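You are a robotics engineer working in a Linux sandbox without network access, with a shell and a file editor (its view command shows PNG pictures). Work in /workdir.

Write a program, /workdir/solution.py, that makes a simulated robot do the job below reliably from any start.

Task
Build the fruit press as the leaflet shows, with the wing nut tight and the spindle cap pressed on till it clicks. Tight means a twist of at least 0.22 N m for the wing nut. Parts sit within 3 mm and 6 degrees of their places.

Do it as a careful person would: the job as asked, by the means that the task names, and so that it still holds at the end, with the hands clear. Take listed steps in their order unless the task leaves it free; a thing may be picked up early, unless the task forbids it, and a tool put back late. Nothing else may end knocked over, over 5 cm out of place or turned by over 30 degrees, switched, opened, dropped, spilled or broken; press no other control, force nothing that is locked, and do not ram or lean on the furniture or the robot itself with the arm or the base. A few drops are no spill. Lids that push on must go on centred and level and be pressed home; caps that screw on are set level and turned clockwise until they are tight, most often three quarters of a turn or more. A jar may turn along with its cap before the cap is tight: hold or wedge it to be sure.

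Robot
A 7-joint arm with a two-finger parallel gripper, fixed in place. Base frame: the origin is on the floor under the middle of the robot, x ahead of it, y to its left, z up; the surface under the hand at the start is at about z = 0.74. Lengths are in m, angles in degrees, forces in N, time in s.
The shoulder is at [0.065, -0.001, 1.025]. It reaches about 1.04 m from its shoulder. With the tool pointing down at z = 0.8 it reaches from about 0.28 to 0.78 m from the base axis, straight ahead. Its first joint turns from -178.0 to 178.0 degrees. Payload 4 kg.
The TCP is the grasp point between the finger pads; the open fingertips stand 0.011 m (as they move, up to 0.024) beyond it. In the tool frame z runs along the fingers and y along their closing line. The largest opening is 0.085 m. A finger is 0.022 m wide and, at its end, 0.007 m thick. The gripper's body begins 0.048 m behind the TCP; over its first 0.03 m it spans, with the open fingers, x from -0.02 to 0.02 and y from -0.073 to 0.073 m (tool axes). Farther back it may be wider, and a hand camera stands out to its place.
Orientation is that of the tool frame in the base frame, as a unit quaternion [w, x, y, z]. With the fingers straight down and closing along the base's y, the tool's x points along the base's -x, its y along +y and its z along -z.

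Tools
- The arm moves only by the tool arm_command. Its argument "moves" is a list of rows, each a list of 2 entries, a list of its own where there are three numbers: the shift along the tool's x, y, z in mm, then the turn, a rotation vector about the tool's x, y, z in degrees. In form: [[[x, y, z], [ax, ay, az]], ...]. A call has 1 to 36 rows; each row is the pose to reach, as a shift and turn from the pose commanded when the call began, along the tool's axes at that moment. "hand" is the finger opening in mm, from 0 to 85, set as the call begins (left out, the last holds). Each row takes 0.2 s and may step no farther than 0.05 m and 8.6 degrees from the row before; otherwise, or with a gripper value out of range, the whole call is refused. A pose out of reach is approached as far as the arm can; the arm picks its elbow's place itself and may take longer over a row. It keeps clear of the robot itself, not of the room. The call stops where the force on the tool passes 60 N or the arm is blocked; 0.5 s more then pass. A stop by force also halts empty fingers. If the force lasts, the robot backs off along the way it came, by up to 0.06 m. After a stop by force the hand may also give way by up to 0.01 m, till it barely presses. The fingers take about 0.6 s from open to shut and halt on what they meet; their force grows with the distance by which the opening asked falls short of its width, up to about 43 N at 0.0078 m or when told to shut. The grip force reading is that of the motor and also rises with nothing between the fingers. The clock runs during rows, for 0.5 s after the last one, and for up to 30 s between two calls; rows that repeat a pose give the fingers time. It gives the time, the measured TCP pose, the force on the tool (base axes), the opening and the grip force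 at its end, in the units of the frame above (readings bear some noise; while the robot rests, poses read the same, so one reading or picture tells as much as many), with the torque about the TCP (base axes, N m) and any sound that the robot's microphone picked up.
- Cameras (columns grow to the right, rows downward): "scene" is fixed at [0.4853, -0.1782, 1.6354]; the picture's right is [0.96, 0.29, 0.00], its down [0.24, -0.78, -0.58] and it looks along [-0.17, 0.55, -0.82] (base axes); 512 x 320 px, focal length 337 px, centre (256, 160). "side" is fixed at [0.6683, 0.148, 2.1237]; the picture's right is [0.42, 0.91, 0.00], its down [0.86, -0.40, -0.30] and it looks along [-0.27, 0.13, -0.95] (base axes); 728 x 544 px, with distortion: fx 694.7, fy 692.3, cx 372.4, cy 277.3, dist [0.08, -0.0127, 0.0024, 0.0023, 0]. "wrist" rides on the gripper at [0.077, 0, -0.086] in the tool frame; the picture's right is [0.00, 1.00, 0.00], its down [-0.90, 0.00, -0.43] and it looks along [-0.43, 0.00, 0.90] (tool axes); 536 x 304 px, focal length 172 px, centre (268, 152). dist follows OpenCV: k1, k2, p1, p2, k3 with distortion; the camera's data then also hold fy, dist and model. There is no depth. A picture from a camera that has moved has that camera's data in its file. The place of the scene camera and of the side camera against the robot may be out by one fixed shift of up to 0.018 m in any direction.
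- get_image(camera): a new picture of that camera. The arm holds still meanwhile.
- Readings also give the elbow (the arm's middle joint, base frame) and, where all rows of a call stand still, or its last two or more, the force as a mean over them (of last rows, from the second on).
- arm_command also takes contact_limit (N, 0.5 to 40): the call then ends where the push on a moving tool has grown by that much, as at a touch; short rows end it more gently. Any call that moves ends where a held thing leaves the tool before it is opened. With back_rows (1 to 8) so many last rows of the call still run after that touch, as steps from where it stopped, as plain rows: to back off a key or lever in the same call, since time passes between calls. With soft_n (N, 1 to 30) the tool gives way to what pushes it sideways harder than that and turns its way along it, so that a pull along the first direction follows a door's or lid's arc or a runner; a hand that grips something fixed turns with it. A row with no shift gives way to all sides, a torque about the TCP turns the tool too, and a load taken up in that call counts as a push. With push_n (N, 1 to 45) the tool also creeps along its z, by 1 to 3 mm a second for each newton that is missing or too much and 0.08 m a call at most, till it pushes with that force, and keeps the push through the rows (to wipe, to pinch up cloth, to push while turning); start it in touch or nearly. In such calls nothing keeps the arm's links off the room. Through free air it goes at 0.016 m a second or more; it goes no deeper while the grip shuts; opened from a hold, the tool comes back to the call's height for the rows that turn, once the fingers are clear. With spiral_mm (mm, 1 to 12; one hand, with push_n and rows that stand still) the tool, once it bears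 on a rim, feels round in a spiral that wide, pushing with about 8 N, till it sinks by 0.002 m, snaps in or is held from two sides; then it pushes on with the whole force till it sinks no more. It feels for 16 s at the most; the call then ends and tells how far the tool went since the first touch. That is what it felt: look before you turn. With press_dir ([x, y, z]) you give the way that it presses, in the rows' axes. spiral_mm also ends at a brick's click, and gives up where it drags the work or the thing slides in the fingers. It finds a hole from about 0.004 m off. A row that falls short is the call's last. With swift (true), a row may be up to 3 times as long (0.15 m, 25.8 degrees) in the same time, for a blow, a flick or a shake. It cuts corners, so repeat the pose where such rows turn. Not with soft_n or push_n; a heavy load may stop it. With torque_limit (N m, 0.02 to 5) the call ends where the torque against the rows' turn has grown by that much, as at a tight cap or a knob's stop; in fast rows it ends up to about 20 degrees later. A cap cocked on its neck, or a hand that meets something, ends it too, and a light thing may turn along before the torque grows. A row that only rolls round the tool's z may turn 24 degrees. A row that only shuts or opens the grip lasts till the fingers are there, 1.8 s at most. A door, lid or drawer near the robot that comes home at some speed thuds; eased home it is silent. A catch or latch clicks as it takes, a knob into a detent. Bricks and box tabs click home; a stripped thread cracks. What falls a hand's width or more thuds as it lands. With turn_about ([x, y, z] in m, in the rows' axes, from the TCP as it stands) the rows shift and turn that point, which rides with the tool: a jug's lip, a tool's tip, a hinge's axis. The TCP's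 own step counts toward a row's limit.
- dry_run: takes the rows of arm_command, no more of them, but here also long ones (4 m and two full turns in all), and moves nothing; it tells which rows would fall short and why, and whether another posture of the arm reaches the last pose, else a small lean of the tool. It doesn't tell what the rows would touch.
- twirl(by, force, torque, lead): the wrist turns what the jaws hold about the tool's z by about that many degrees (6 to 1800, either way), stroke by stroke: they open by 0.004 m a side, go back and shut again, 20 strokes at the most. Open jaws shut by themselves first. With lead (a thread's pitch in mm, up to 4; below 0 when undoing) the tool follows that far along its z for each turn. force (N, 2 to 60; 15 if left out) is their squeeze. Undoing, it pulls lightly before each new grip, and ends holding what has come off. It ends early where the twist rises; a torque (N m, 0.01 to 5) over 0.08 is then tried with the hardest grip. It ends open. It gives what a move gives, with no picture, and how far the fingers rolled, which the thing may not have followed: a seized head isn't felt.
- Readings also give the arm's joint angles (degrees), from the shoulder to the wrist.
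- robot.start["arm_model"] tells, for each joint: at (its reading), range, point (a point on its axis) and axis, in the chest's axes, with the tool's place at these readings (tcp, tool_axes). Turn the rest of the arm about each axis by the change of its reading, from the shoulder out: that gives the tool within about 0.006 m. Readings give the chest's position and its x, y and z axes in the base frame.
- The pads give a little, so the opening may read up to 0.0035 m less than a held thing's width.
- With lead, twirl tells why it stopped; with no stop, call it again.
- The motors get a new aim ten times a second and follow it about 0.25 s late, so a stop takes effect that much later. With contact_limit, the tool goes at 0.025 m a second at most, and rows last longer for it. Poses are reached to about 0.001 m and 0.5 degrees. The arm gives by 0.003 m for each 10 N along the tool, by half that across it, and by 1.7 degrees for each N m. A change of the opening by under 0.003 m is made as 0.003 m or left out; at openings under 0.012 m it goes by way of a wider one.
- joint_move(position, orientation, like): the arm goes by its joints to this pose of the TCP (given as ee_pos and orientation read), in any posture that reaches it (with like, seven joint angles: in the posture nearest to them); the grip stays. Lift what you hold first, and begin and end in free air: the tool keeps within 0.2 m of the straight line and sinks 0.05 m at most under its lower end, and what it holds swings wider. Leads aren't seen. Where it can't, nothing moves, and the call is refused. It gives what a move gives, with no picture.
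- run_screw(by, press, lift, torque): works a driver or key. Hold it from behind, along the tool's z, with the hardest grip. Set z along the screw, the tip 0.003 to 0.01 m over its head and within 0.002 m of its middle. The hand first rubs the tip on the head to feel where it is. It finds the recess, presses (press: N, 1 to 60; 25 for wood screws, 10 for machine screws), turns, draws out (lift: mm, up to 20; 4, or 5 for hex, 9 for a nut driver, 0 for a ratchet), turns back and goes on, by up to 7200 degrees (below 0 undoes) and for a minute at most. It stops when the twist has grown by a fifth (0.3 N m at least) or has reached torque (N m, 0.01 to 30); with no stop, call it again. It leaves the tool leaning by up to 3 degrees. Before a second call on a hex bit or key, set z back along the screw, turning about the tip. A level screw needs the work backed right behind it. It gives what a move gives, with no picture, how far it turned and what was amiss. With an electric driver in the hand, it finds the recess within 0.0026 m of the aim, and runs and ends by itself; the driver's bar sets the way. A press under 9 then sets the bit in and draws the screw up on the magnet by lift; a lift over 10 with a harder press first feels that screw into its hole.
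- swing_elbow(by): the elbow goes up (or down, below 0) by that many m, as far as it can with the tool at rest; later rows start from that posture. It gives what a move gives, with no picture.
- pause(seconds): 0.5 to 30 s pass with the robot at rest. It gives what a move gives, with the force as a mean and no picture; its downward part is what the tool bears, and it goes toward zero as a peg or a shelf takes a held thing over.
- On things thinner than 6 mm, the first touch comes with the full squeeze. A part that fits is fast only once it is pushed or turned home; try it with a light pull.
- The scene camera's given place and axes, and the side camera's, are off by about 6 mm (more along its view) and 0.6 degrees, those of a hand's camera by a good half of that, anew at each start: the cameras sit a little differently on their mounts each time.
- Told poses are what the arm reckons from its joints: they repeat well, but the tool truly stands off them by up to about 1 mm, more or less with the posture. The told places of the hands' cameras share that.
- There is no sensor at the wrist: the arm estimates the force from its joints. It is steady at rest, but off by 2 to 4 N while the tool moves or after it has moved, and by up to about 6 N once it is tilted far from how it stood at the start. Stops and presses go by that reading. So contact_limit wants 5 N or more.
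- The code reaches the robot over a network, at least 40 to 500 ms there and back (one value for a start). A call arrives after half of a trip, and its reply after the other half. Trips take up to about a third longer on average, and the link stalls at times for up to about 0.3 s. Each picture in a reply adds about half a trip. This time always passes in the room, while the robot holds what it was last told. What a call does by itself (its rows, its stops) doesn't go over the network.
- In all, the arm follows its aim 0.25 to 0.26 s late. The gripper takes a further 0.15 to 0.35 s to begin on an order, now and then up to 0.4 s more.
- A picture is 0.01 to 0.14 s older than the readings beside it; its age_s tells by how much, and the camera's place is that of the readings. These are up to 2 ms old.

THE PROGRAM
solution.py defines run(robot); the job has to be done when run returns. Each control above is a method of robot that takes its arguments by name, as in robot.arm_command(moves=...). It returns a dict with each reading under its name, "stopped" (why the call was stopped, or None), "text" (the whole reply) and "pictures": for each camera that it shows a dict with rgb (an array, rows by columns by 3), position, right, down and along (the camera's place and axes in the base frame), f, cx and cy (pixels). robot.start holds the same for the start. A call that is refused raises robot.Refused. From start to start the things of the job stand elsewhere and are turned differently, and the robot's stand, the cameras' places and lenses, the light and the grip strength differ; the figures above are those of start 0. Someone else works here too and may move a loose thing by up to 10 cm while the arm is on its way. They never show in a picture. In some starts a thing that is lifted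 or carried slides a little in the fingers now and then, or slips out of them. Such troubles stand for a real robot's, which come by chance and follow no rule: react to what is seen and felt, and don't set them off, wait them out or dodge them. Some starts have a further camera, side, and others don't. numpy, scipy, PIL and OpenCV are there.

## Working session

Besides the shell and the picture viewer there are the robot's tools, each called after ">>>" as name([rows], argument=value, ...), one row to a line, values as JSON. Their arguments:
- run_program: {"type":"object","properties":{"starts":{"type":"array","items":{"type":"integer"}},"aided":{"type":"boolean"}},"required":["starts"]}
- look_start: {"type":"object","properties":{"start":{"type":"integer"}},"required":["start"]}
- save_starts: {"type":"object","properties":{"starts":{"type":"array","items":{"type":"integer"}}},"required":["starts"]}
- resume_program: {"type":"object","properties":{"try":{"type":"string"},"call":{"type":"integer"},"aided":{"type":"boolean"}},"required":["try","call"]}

Start 0 reads:
t: 0.0
ee_pos: [0.1236, 0.4433, 1.0448]
orientation: [0.0, 0.0, 1.0, 0.001]
ft_force: [0.0, 0.0, 0.0]
ft_torque: [0.0, 0.0, 0.0]
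finger_gap: 0.0851
grasp_force: 0.0
joint angles: [81.4, 19.5, -0.3, 82.9, 0.1, 77.6, 98.3]
elbow: [0.0859, 0.1381, 1.422]
chest position: [0.0001, -0.0, 1.0249]
chest axes: [[1.0, 0.0004, 0.0], [-0.0004, 1.0, 0.0], [0.0, 0.0, 1.0]]
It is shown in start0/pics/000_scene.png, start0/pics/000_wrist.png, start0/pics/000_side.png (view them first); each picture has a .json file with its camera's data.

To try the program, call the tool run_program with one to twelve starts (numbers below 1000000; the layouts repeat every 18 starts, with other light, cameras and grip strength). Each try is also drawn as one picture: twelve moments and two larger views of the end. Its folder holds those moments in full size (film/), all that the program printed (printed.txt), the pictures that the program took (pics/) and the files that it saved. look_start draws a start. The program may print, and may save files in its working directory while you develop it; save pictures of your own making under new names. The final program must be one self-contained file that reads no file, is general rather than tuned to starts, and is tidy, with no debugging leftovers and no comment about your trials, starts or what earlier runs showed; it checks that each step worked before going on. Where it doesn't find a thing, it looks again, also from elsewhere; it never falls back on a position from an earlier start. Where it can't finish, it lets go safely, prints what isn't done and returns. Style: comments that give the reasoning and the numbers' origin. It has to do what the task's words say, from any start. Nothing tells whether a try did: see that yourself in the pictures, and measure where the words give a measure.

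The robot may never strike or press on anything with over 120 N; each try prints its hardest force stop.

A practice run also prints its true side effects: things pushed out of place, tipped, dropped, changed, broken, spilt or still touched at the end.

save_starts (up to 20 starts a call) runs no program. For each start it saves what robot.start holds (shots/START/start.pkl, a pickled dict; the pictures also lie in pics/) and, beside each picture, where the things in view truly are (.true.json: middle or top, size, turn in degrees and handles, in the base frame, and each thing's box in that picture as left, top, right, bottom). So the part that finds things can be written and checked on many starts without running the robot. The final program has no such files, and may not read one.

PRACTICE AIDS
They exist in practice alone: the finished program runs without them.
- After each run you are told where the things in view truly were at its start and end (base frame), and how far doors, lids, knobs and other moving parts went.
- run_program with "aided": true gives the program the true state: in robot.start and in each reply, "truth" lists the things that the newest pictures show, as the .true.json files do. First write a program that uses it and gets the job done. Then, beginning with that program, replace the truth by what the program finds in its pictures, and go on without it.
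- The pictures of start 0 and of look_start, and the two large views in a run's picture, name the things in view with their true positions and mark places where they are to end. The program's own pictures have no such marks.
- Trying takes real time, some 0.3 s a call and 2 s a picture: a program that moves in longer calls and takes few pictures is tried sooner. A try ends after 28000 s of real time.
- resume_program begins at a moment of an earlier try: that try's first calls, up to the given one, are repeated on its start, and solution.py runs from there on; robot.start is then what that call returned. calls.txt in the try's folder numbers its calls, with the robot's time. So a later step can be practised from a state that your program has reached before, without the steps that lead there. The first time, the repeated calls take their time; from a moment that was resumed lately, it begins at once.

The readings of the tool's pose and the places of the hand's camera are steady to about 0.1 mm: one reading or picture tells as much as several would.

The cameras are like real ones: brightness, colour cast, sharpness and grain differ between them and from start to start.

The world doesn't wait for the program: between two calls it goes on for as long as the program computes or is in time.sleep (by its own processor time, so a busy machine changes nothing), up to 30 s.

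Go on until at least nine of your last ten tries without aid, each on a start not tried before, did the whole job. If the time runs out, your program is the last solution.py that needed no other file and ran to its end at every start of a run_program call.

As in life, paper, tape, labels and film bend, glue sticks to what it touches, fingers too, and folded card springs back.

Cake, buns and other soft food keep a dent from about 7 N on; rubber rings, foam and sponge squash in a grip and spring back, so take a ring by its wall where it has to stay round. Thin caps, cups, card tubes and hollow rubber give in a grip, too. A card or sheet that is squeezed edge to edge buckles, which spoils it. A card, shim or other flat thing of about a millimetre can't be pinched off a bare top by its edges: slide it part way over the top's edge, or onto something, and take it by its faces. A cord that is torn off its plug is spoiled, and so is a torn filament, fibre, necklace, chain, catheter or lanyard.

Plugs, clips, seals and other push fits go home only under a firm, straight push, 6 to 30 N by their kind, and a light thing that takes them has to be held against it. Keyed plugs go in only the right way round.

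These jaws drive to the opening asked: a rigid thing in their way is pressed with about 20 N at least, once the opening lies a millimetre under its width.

```bash
cd /workdir; ls -laR . | head -50; cat start0/pics/*.json; nproc; free -g; python3 -V; pip list 2>/dev/null
```

```text
.:
total 16
drwxr-xr-x  4 agent agent 4096 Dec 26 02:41 .
drwxr-xr-x 22 root  root  4096 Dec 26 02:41 ..
drwxr-xr-x  2 agent agent 4096 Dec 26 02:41 pics
drwxr-xr-x  3 agent agent 4096 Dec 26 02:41 start0

./pics:
total 8
drwxr-xr-x 2 agent agent 4096 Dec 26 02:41 .
drwxr-xr-x 4 agent agent 4096 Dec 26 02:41 ..

./start0:
total 12
drwxr-xr-x 3 agent agent 4096 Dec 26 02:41 .
drwxr-xr-x 4 agent agent 4096 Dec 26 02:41 ..
drwxr-xr-x 2 agent agent 4096 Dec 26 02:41 pics

./start0/pics:
total 1268
drwxr-xr-x 2 agent agent   4096 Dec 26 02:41 .
drwxr-xr-x 3 agent agent   4096 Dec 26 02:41 ..
-rw-r--r-- 1 agent agent    196 Jan  1  1970 000_scene.json
-rw-r--r-- 1 agent agent 329381 Jan  1  1970 000_scene.png
-rw-r--r-- 1 agent agent    270 Jan  1  1970 000_side.json
-rw-r--r-- 1 agent agent 682946 Jan  1  1970 000_side.png
-rw-r--r-- 1 agent agent    194 Jan  1  1970 000_wrist.json
-rw-r--r-- 1 agent agent 261057 Jan  1  1970 000_wrist.png
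{"position": [0.4853, -0.1782, 1.6354], "right": [0.956, 0.2933, 0.0], "down": [0.239, -0.7793, -0.5793], "along": [-0.1699, 0.5538, -0.8151], "f": 337.0, "cx": 256.0, "cy": 160.0, "age_s": 0.034}{"position": [0.6683, 0.148, 2.1237], "right": [0.4218, 0.9067, 0.0], "down": [0.8644, -0.4021, -0.302], "along": [-0.2738, 0.1274, -0.9533], "f": 694.7, "cx": 372.4, "cy": 277.3, "fy": 692.3, "dist": [0.08, -0.0127, 0.0024, 0.0023, 0], "model": "radial", "age_s": 0.03}{"position": [0.0469, 0.443, 1.1308], "right": [-0.0003, 1.0, 0.0022], "down": [0.9026, -0.0006, 0.4305], "along": [0.4305, 0.002, -0.9026], "f": 172.4, "cx": 268.0, "cy": 152.0, "age_s": 0.047}2
               total        used        free      shared  buff/cache   available
Mem:               3           0           3           0           0           3
Swap:              0           0           0
Python 3.13.15
```

View /workdir/start0/pics/000_scene.png

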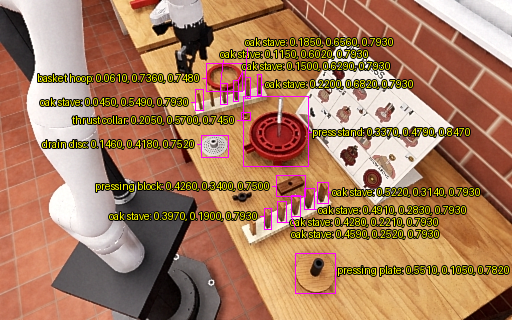

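View /workdir/start0/pics/000_wrist.png

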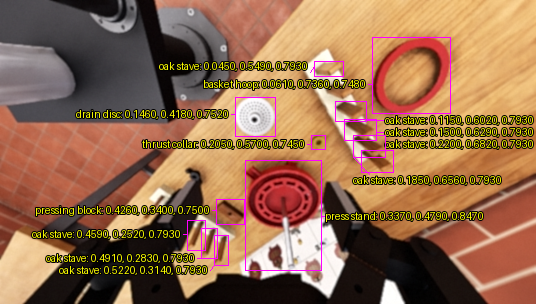

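View /workdir/start0/pics/000_side.png

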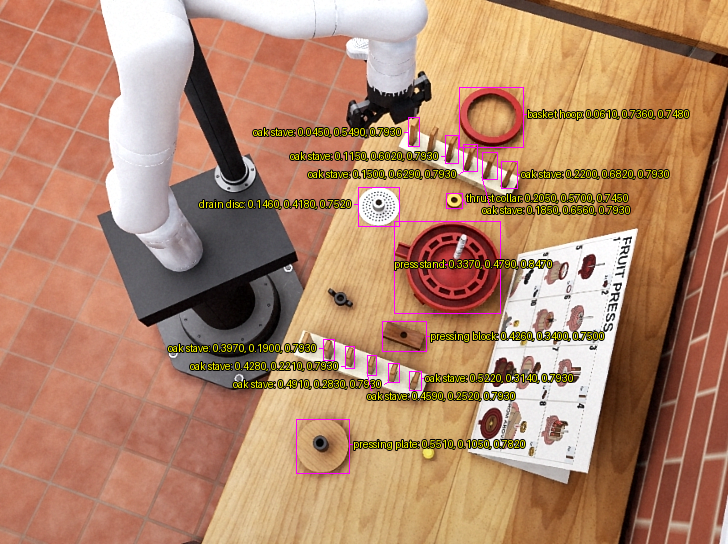

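>>> save_starts(starts=[0,1,2,3,4,5,6,7,8,9,10,11,12,13,14,15,16,17])

```text
shots/0: start.pkl, pics/000_scene.true.json, pics/000_wrist.true.json, pics/000_side.true.json
shots/1: start.pkl, pics/000_scene.true.json, pics/000_wrist.true.json, pics/000_side.true.json
shots/2: start.pkl, pics/000_scene.true.json, pics/000_wrist.true.json, pics/000_side.true.json
shots/3: start.pkl, pics/000_scene.true.json, pics/000_wrist.true.json, pics/000_side.true.json
shots/4: start.pkl, pics/000_scene.true.json, pics/000_wrist.true.json, pics/000_side.true.json
shots/5: start.pkl, pics/000_scene.true.json, pics/000_wrist.true.json, pics/000_side.true.json
shots/6: start.pkl, pics/000_scene.true.json, pics/000_wrist.true.json, pics/000_side.true.json
shots/7: start.pkl, pics/000_scene.true.json, pics/000_wrist.true.json, pics/000_side.true.json
shots/8: start.pkl, pics/000_scene.true.json, pics/000_wrist.true.json, pics/000_side.true.json
shots/9: start.pkl, pics/000_scene.true.json, pics/000_wrist.true.json, pics/000_side.true.json
shots/10: start.pkl, pics/000_scene.true.json, pics/000_wrist.true.json, pics/000_side.true.json
shots/11: start.pkl, pics/000_scene.true.json, pics/000_wrist.true.json, pics/000_side.true.json
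shots/12: start.pkl, pics/000_scene.true.json, pics/000_wrist.true.json, pics/000_side.true.json
shots/13: start.pkl, pics/000_scene.true.json, pics/000_wrist.true.json, pics/000_side.true.json
shots/14: start.pkl, pics/000_scene.true.json, pics/000_wrist.true.json, pics/000_side.true.json
shots/15: start.pkl, pics/000_scene.true.json, pics/000_wrist.true.json, pics/000_side.true.json
shots/16: start.pkl, pics/000_scene.true.json, pics/000_wrist.true.json, pics/000_side.true.json
shots/17: start.pkl, pics/000_scene.true.json, pics/000_wrist.true.json, pics/000_side.true.json
```

```bash
cd /workdir; ls shots/0 shots/0/pics; for c in side scene wrist; do echo $c; python3 -c "
import json
d=json.load(open('shots/0/pics/000_$c.true.json'))
print(type(d))
if isinstance(d,dict):
    for k,v in d.items():
        if isinstance(v,list):
            print(k)
            for x in v: print('  ',x)
        else: print(k,v)
else:
    for x in d: print(x)
"; done; python3 -c "
import pickle
d=pickle.load(open('shots/0/start.pkl','rb'))
for k,v in d.items():
    if k!='pictures': print(k,v)
    else:
        for c,p in v.items(): print(c,{a:(b if a!='rgb' else b.shape) for a,b in p.items()})
"; python3 -c "import numpy, scipy, cv2, PIL; print(numpy.__version__, scipy.__version__, cv2.__version__, PIL.__version__)"; which gcc g++ cc
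```

```text
shots/0:
pics
start.pkl

shots/0/pics:
000_scene.json
000_scene.png
000_scene.true.json
000_side.json
000_side.png
000_side.true.json
000_wrist.json
000_wrist.png
000_wrist.true.json
side
<class 'dict'>
time_s 0.0
things
   {'name': 'press stand', 'centre': [0.337, 0.479, 0.847], 'size': [0.188, 0.214, 0.215], 'yaw': -45.0, 'tilt': 0, 'foot_top_z': [0.74, 0.955], 'box': [394, 221, 500, 313]}
   {'name': 'drain disc', 'centre': [0.146, 0.418, 0.752], 'size': [0.09, 0.09, 0.024], 'yaw': -35.0, 'tilt': 0, 'foot_top_z': [0.74, 0.764], 'box': [358, 187, 399, 226]}
   {'name': 'pressing plate', 'centre': [0.551, 0.105, 0.782], 'size': [0.1, 0.1, 0.085], 'yaw': -156.0, 'tilt': 0, 'foot_top_z': [0.74, 0.825], 'box': [296, 419, 349, 473]}
   {'name': 'basket hoop', 'centre': [0.061, 0.736, 0.748], 'size': [0.138, 0.138, 0.017], 'yaw': -133.0, 'tilt': 0, 'foot_top_z': [0.74, 0.757], 'box': [459, 87, 523, 147]}
   {'name': 'pressing block', 'centre': [0.426, 0.34, 0.75], 'size': [0.08, 0.032, 0.02], 'yaw': -136.0, 'tilt': 0, 'foot_top_z': [0.74, 0.76], 'box': [382, 321, 426, 351]}
   {'name': 'thrust collar', 'centre': [0.205, 0.57, 0.745], 'size': [0.032, 0.032, 0.01], 'yaw': -10.0, 'tilt': 0, 'foot_top_z': [0.74, 0.75], 'box': [446, 193, 462, 208]}
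   {'name': 'oak stave', 'centre': [0.22, 0.682, 0.793], 'size': [0.022, 0.01, 0.095], 'yaw': -53.0, 'tilt': 0, 'foot_top_z': [0.746, 0.841], 'box': [501, 161, 517, 188]}
   {'name': 'oak stave', 'centre': [0.491, 0.283, 0.793], 'size': [0.022, 0.01, 0.095], 'yaw': -45.0, 'tilt': 0, 'foot_top_z': [0.746, 0.841], 'box': [388, 363, 399, 382]}
   {'name': 'oak stave', 'centre': [0.115, 0.602, 0.793], 'size': [0.022, 0.01, 0.095], 'yaw': -53.0, 'tilt': 0, 'foot_top_z': [0.746, 0.841], 'box': [445, 135, 458, 163]}
   {'name': 'oak stave', 'centre': [0.397, 0.19, 0.793], 'size': [0.022, 0.01, 0.095], 'yaw': -45.0, 'tilt': 0, 'foot_top_z': [0.746, 0.841], 'box': [323, 339, 334, 360]}
   {'name': 'oak stave', 'centre': [0.522, 0.314, 0.793], 'size': [0.022, 0.01, 0.095], 'yaw': -45.0, 'tilt': 0, 'foot_top_z': [0.746, 0.841], 'box': [409, 371, 421, 390]}
   {'name': 'oak stave', 'centre': [0.15, 0.629, 0.793], 'size': [0.022, 0.01, 0.095], 'yaw': -53.0, 'tilt': 0, 'foot_top_z': [0.746, 0.841], 'box': [463, 144, 477, 171]}
   {'name': 'oak stave', 'centre': [0.428, 0.221, 0.793], 'size': [0.022, 0.01, 0.095], 'yaw': -45.0, 'tilt': 0, 'foot_top_z': [0.746, 0.841], 'box': [345, 346, 354, 368]}
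   {'name': 'oak stave', 'centre': [0.045, 0.549, 0.793], 'size': [0.022, 0.01, 0.095], 'yaw': -53.0, 'tilt': 0, 'foot_top_z': [0.746, 0.841], 'box': [408, 117, 419, 146]}
   {'name': 'oak stave', 'centre': [0.185, 0.656, 0.793], 'size': [0.022, 0.01, 0.095], 'yaw': -53.0, 'tilt': 0, 'foot_top_z': [0.746, 0.841], 'box': [482, 152, 497, 179]}
   {'name': 'oak stave', 'centre': [0.459, 0.252, 0.793], 'size': [0.022, 0.01, 0.095], 'yaw': -45.0, 'tilt': 0, 'foot_top_z': [0.746, 0.841], 'box': [367, 355, 376, 375]}
scene
<class 'dict'>
time_s 0.0
things
   {'name': 'press stand', 'centre': [0.337, 0.479, 0.847], 'size': [0.188, 0.214, 0.215], 'yaw': -45.0, 'tilt': 0, 'foot_top_z': [0.74, 0.955], 'box': [243, 96, 308, 166]}
   {'name': 'drain disc', 'centre': [0.146, 0.418, 0.752], 'size': [0.09, 0.09, 0.024], 'yaw': -35.0, 'tilt': 0, 'foot_top_z': [0.74, 0.764], 'box': [201, 135, 228, 157]}
   {'name': 'pressing plate', 'centre': [0.551, 0.105, 0.782], 'size': [0.1, 0.1, 0.085], 'yaw': -156.0, 'tilt': 0, 'foot_top_z': [0.74, 0.825], 'box': [295, 253, 335, 293]}
   {'name': 'basket hoop', 'centre': [0.061, 0.736, 0.748], 'size': [0.138, 0.138, 0.017], 'yaw': -133.0, 'tilt': 0, 'foot_top_z': [0.74, 0.757], 'box': [206, 63, 242, 91]}
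   {'name': 'pressing block', 'centre': [0.426, 0.34, 0.75], 'size': [0.08, 0.032, 0.02], 'yaw': -136.0, 'tilt': 0, 'foot_top_z': [0.74, 0.76], 'box': [276, 175, 305, 196]}
   {'name': 'thrust collar', 'centre': [0.205, 0.57, 0.745], 'size': [0.032, 0.032, 0.01], 'yaw': -10.0, 'tilt': 0, 'foot_top_z': [0.74, 0.75], 'box': [241, 112, 250, 120]}
   {'name': 'oak stave', 'centre': [0.22, 0.682, 0.793], 'size': [0.022, 0.01, 0.095], 'yaw': -53.0, 'tilt': 0, 'foot_top_z': [0.746, 0.841], 'box': [257, 74, 261, 95]}
   {'name': 'oak stave', 'centre': [0.491, 0.283, 0.793], 'size': [0.022, 0.01, 0.095], 'yaw': -45.0, 'tilt': 0, 'foot_top_z': [0.746, 0.841], 'box': [304, 188, 314, 209]}
   {'name': 'oak stave', 'centre': [0.115, 0.602, 0.793], 'size': [0.022, 0.01, 0.095], 'yaw': -53.0, 'tilt': 0, 'foot_top_z': [0.746, 0.841], 'box': [220, 83, 227, 104]}
   {'name': 'oak stave', 'centre': [0.397, 0.19, 0.793], 'size': [0.022, 0.01, 0.095], 'yaw': -45.0, 'tilt': 0, 'foot_top_z': [0.746, 0.841], 'box': [264, 208, 271, 229]}
   {'name': 'oak stave', 'centre': [0.522, 0.314, 0.793], 'size': [0.022, 0.01, 0.095], 'yaw': -45.0, 'tilt': 0, 'foot_top_z': [0.746, 0.841], 'box': [317, 182, 328, 203]}
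   {'name': 'oak stave', 'centre': [0.15, 0.629, 0.793], 'size': [0.022, 0.01, 0.095], 'yaw': -53.0, 'tilt': 0, 'foot_top_z': [0.746, 0.841], 'box': [233, 80, 238, 101]}
   {'name': 'oak stave', 'centre': [0.428, 0.221, 0.793], 'size': [0.022, 0.01, 0.095], 'yaw': -45.0, 'tilt': 0, 'foot_top_z': [0.746, 0.841], 'box': [277, 201, 286, 222]}
   {'name': 'oak stave', 'centre': [0.045, 0.549, 0.793], 'size': [0.022, 0.01, 0.095], 'yaw': -53.0, 'tilt': 0, 'foot_top_z': [0.746, 0.841], 'box': [195, 89, 203, 110]}
   {'name': 'oak stave', 'centre': [0.185, 0.656, 0.793], 'size': [0.022, 0.01, 0.095], 'yaw': -53.0, 'tilt': 0, 'foot_top_z': [0.746, 0.841], 'box': [245, 77, 250, 98]}
   {'name': 'oak stave', 'centre': [0.459, 0.252, 0.793], 'size': [0.022, 0.01, 0.095], 'yaw': -45.0, 'tilt': 0, 'foot_top_z': [0.746, 0.841], 'box': [291, 195, 300, 216]}
wrist
<class 'dict'>
time_s 0.0
things
   {'name': 'press stand', 'centre': [0.337, 0.479, 0.847], 'size': [0.188, 0.214, 0.215], 'yaw': -45.0, 'tilt': 0, 'foot_top_z': [0.74, 0.955], 'box': [245, 160, 321, 270]}
   {'name': 'drain disc', 'centre': [0.146, 0.418, 0.752], 'size': [0.09, 0.09, 0.024], 'yaw': -35.0, 'tilt': 0, 'foot_top_z': [0.74, 0.764], 'box': [235, 97, 275, 136]}
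   {'name': 'pressing plate', 'centre': [0.551, 0.105, 0.782], 'size': [0.1, 0.1, 0.085], 'yaw': -156.0, 'tilt': 0, 'foot_top_z': [0.74, 0.825]}
   {'name': 'basket hoop', 'centre': [0.061, 0.736, 0.748], 'size': [0.138, 0.138, 0.017], 'yaw': -133.0, 'tilt': 0, 'foot_top_z': [0.74, 0.757], 'box': [372, 37, 450, 113]}
   {'name': 'pressing block', 'centre': [0.426, 0.34, 0.75], 'size': [0.08, 0.032, 0.02], 'yaw': -136.0, 'tilt': 0, 'foot_top_z': [0.74, 0.76], 'box': [216, 199, 244, 224]}
   {'name': 'thrust collar', 'centre': [0.205, 0.57, 0.745], 'size': [0.032, 0.032, 0.01], 'yaw': -10.0, 'tilt': 0, 'foot_top_z': [0.74, 0.75], 'box': [311, 135, 325, 149]}
   {'name': 'oak stave', 'centre': [0.22, 0.682, 0.793], 'size': [0.022, 0.01, 0.095], 'yaw': -53.0, 'tilt': 0, 'foot_top_z': [0.746, 0.841], 'box': [361, 150, 393, 172]}
   {'name': 'oak stave', 'centre': [0.491, 0.283, 0.793], 'size': [0.022, 0.01, 0.095], 'yaw': -45.0, 'tilt': 0, 'foot_top_z': [0.746, 0.841], 'box': [201, 228, 217, 258]}
   {'name': 'oak stave', 'centre': [0.115, 0.602, 0.793], 'size': [0.022, 0.01, 0.095], 'yaw': -53.0, 'tilt': 0, 'foot_top_z': [0.746, 0.841], 'box': [335, 101, 366, 121]}
   {'name': 'oak stave', 'centre': [0.397, 0.19, 0.793], 'size': [0.022, 0.01, 0.095], 'yaw': -45.0, 'tilt': 0, 'foot_top_z': [0.746, 0.841]}
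   {'name': 'oak stave', 'centre': [0.522, 0.314, 0.793], 'size': [0.022, 0.01, 0.095], 'yaw': -45.0, 'tilt': 0, 'foot_top_z': [0.746, 0.841], 'box': [214, 235, 228, 265]}
   {'name': 'oak stave', 'centre': [0.15, 0.629, 0.793], 'size': [0.022, 0.01, 0.095], 'yaw': -53.0, 'tilt': 0, 'foot_top_z': [0.746, 0.841], 'box': [344, 119, 376, 140]}
   {'name': 'oak stave', 'centre': [0.428, 0.221, 0.793], 'size': [0.022, 0.01, 0.095], 'yaw': -45.0, 'tilt': 0, 'foot_top_z': [0.746, 0.841]}
   {'name': 'oak stave', 'centre': [0.045, 0.549, 0.793], 'size': [0.022, 0.01, 0.095], 'yaw': -53.0, 'tilt': 0, 'foot_top_z': [0.746, 0.841], 'box': [314, 61, 343, 76]}
   {'name': 'oak stave', 'centre': [0.185, 0.656, 0.793], 'size': [0.022, 0.01, 0.095], 'yaw': -53.0, 'tilt': 0, 'foot_top_z': [0.746, 0.841], 'box': [353, 135, 385, 157]}
   {'name': 'oak stave', 'centre': [0.459, 0.252, 0.793], 'size': [0.022, 0.01, 0.095], 'yaw': -45.0, 'tilt': 0, 'foot_top_z': [0.746, 0.841], 'box': [187, 220, 205, 250]}
stopped None
text t: 0.0
ee_pos: [0.1236, 0.4433, 1.0448]
orientation: [0.0, 0.0, 1.0, 0.001]
ft_force: [0.0, 0.0, 0.0]
ft_torque: [0.0, 0.0, 0.0]
finger_gap: 0.0851
grasp_force: 0.0
joint angles: [81.4, 19.5, -0.3, 82.9, 0.1, 77.6, 98.3]
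elbow: [0.0859, 0.1381, 1.422]
chest position: [0.0001, -0.0, 1.0249]
chest axes: [[1.0, 0.0004, 0.0], [-0.0004, 1.0, 0.0], [0.0, 0.0, 1.0]]
t 0.0
ee_pos [0.1236, 0.4433, 1.0448]
orientation [0.0, 0.0, 1.0, 0.001]
ft_force [0.0, 0.0, 0.0]
ft_torque [0.0, 0.0, 0.0]
finger_gap 0.0851
grasp_force 0.0
joint angles [81.4, 19.5, -0.3, 82.9, 0.1, 77.6, 98.3]
elbow [0.0859, 0.1381, 1.422]
chest position [0.0001, -0.0, 1.0249]
chest axes [[1.0, 0.0004, 0.0], [-0.0004, 1.0, 0.0], [0.0, 0.0, 1.0]]
scene {'position': array([ 0.4853, -0.1782,  1.6354]), 'right': array([0.956 , 0.2933, 0.    ]), 'down': array([ 0.239 , -0.7793, -0.5793]), 'along': array([-0.1699,  0.5538, -0.8151]), 'f': 337.0, 'cx': 256.0, 'cy': 160.0, 'age_s': 0.034, 'rgb': (320, 512, 3)}
wrist {'position': array([0.0469, 0.443 , 1.1308]), 'right': array([-3.0e-04,  1.0e+00,  2.2e-03]), 'down': array([ 9.026e-01, -6.000e-04,  4.305e-01]), 'along': array([ 0.4305,  0.002 , -0.9026]), 'f': 172.4, 'cx': 268.0, 'cy': 152.0, 'age_s': 0.047, 'rgb': (304, 536, 3)}
side {'position': array([0.6683, 0.148 , 2.1237]), 'right': array([0.4218, 0.9067, 0.    ]), 'down': array([ 0.8644, -0.4021, -0.302 ]), 'along': array([-0.2738,  0.1274, -0.9533]), 'f': 694.7, 'cx': 372.4, 'cy': 277.3, 'fy': 692.3, 'dist': array([ 0.08  , -0.0127,  0.0024,  0.0023,  0.    ]), 'model': 'radial', 'age_s': 0.03, 'rgb': (544, 728, 3)}
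arm_model {'at': [81.43, 19.46, -0.27, 82.88, 0.07, 77.58, 98.3], 'range': [[-175.0, 175.0], [-126.0, 126.0], [-175.0, 175.0], [2.0, 145.0], [-175.0, 175.0], [-117.0, 117.0], [-175.0, 175.0]], 'point': [[0.06, 0.0, -0.1284], [0.0653, -0.0008, 0.0], [0.0821, 0.0676, 0.1984], [0.0862, 0.1378, 0.3967], [0.1092, 0.3402, 0.3522], [0.124, 0.4426, 0.3296], [0.1238, 0.4429, 0.1621]], 'axis': [[0.0, 0.0, 1.0], [-0.9888, 0.149, 0.0], [-0.0496, -0.3295, -0.9429], [-0.9895, 0.1445, 0.0016], [-0.1409, -0.9667, 0.2137], [-0.9895, 0.1443, 0.0004], [0.0002, -0.0015, 1.0]], 'slides': [False, False, False, False, False, False, False], 'tcp': [0.1238, 0.4431, 0.0201], 'tool_axes': [[-1.0, -0.0001, 0.0002], [-0.0001, 1.0, 0.0015], [-0.0002, 0.0015, -1.0]]}
2.3.5 1.16.1 4.12.0 12.3.0which: no gcc in (/usr/local/sbin:/usr/local/bin:/usr/sbin:/usr/bin:/sbin:/bin)
which: no g++ in (/usr/local/sbin:/usr/local/bin:/usr/sbin:/usr/bin:/sbin:/bin)
which: no cc in (/usr/local/sbin:/usr/local/bin:/usr/sbin:/usr/bin:/sbin:/bin)
```

View /workdir/shots/0/pics/000_side.png

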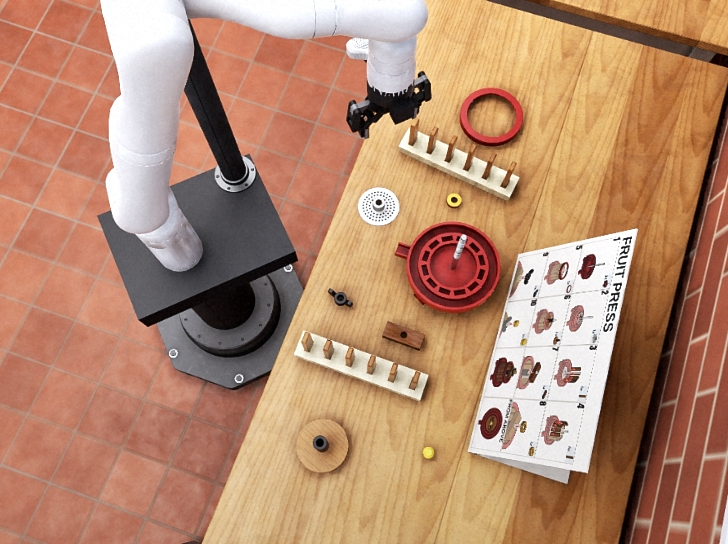

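```bash
cd /workdir; mkdir -p v; python3 -c "
import cv2, numpy as np
for cam in ['side','scene','wrist']:
  ims=[cv2.imread(f'shots/{i}/pics/000_{cam}.png') for i in range(18)]
  print([im.shape for im in ims])
  for k in range(3):
    sub=[cv2.resize(im,(728,int(728*ims[0].shape[0]/ims[0].shape[1]))) for im in ims[k*6:k*6+6]]
    for j,s in enumerate(sub): cv2.putText(s,str(k*6+j),(5,25),0,1,(0,255,0),2)
    cv2.imwrite(f'v/{cam}{k}.png',np.vstack([np.hstack(sub[0:2]),np.hstack(sub[2:4]),np.hstack(sub[4:6])]))
"
```

```text
[(544, 728, 3), (544, 728, 3), (544, 728, 3), (544, 728, 3), (544, 728, 3), (544, 728, 3), (544, 728, 3), (544, 728, 3), (544, 728, 3), (544, 728, 3), (544, 728, 3), (544, 728, 3), (544, 728, 3), (544, 728, 3), (544, 728, 3), (544, 728, 3), (544, 728, 3), (544, 728, 3)]
[(320, 512, 3), (320, 512, 3), (320, 512, 3), (320, 512, 3), (320, 512, 3), (320, 512, 3), (320, 512, 3), (320, 512, 3), (320, 512, 3), (320, 512, 3), (320, 512, 3), (320, 512, 3), (320, 512, 3), (320, 512, 3), (320, 512, 3), (320, 512, 3), (320, 512, 3), (320, 512, 3)]
[(304, 536, 3), (304, 536, 3), (304, 536, 3), (304, 536, 3), (304, 536, 3), (304, 536, 3), (304, 536, 3), (304, 536, 3), (304, 536, 3), (304, 536, 3), (304, 536, 3), (304, 536, 3), (304, 536, 3), (304, 536, 3), (304, 536, 3), (304, 536, 3), (304, 536, 3), (304, 536, 3)]
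```

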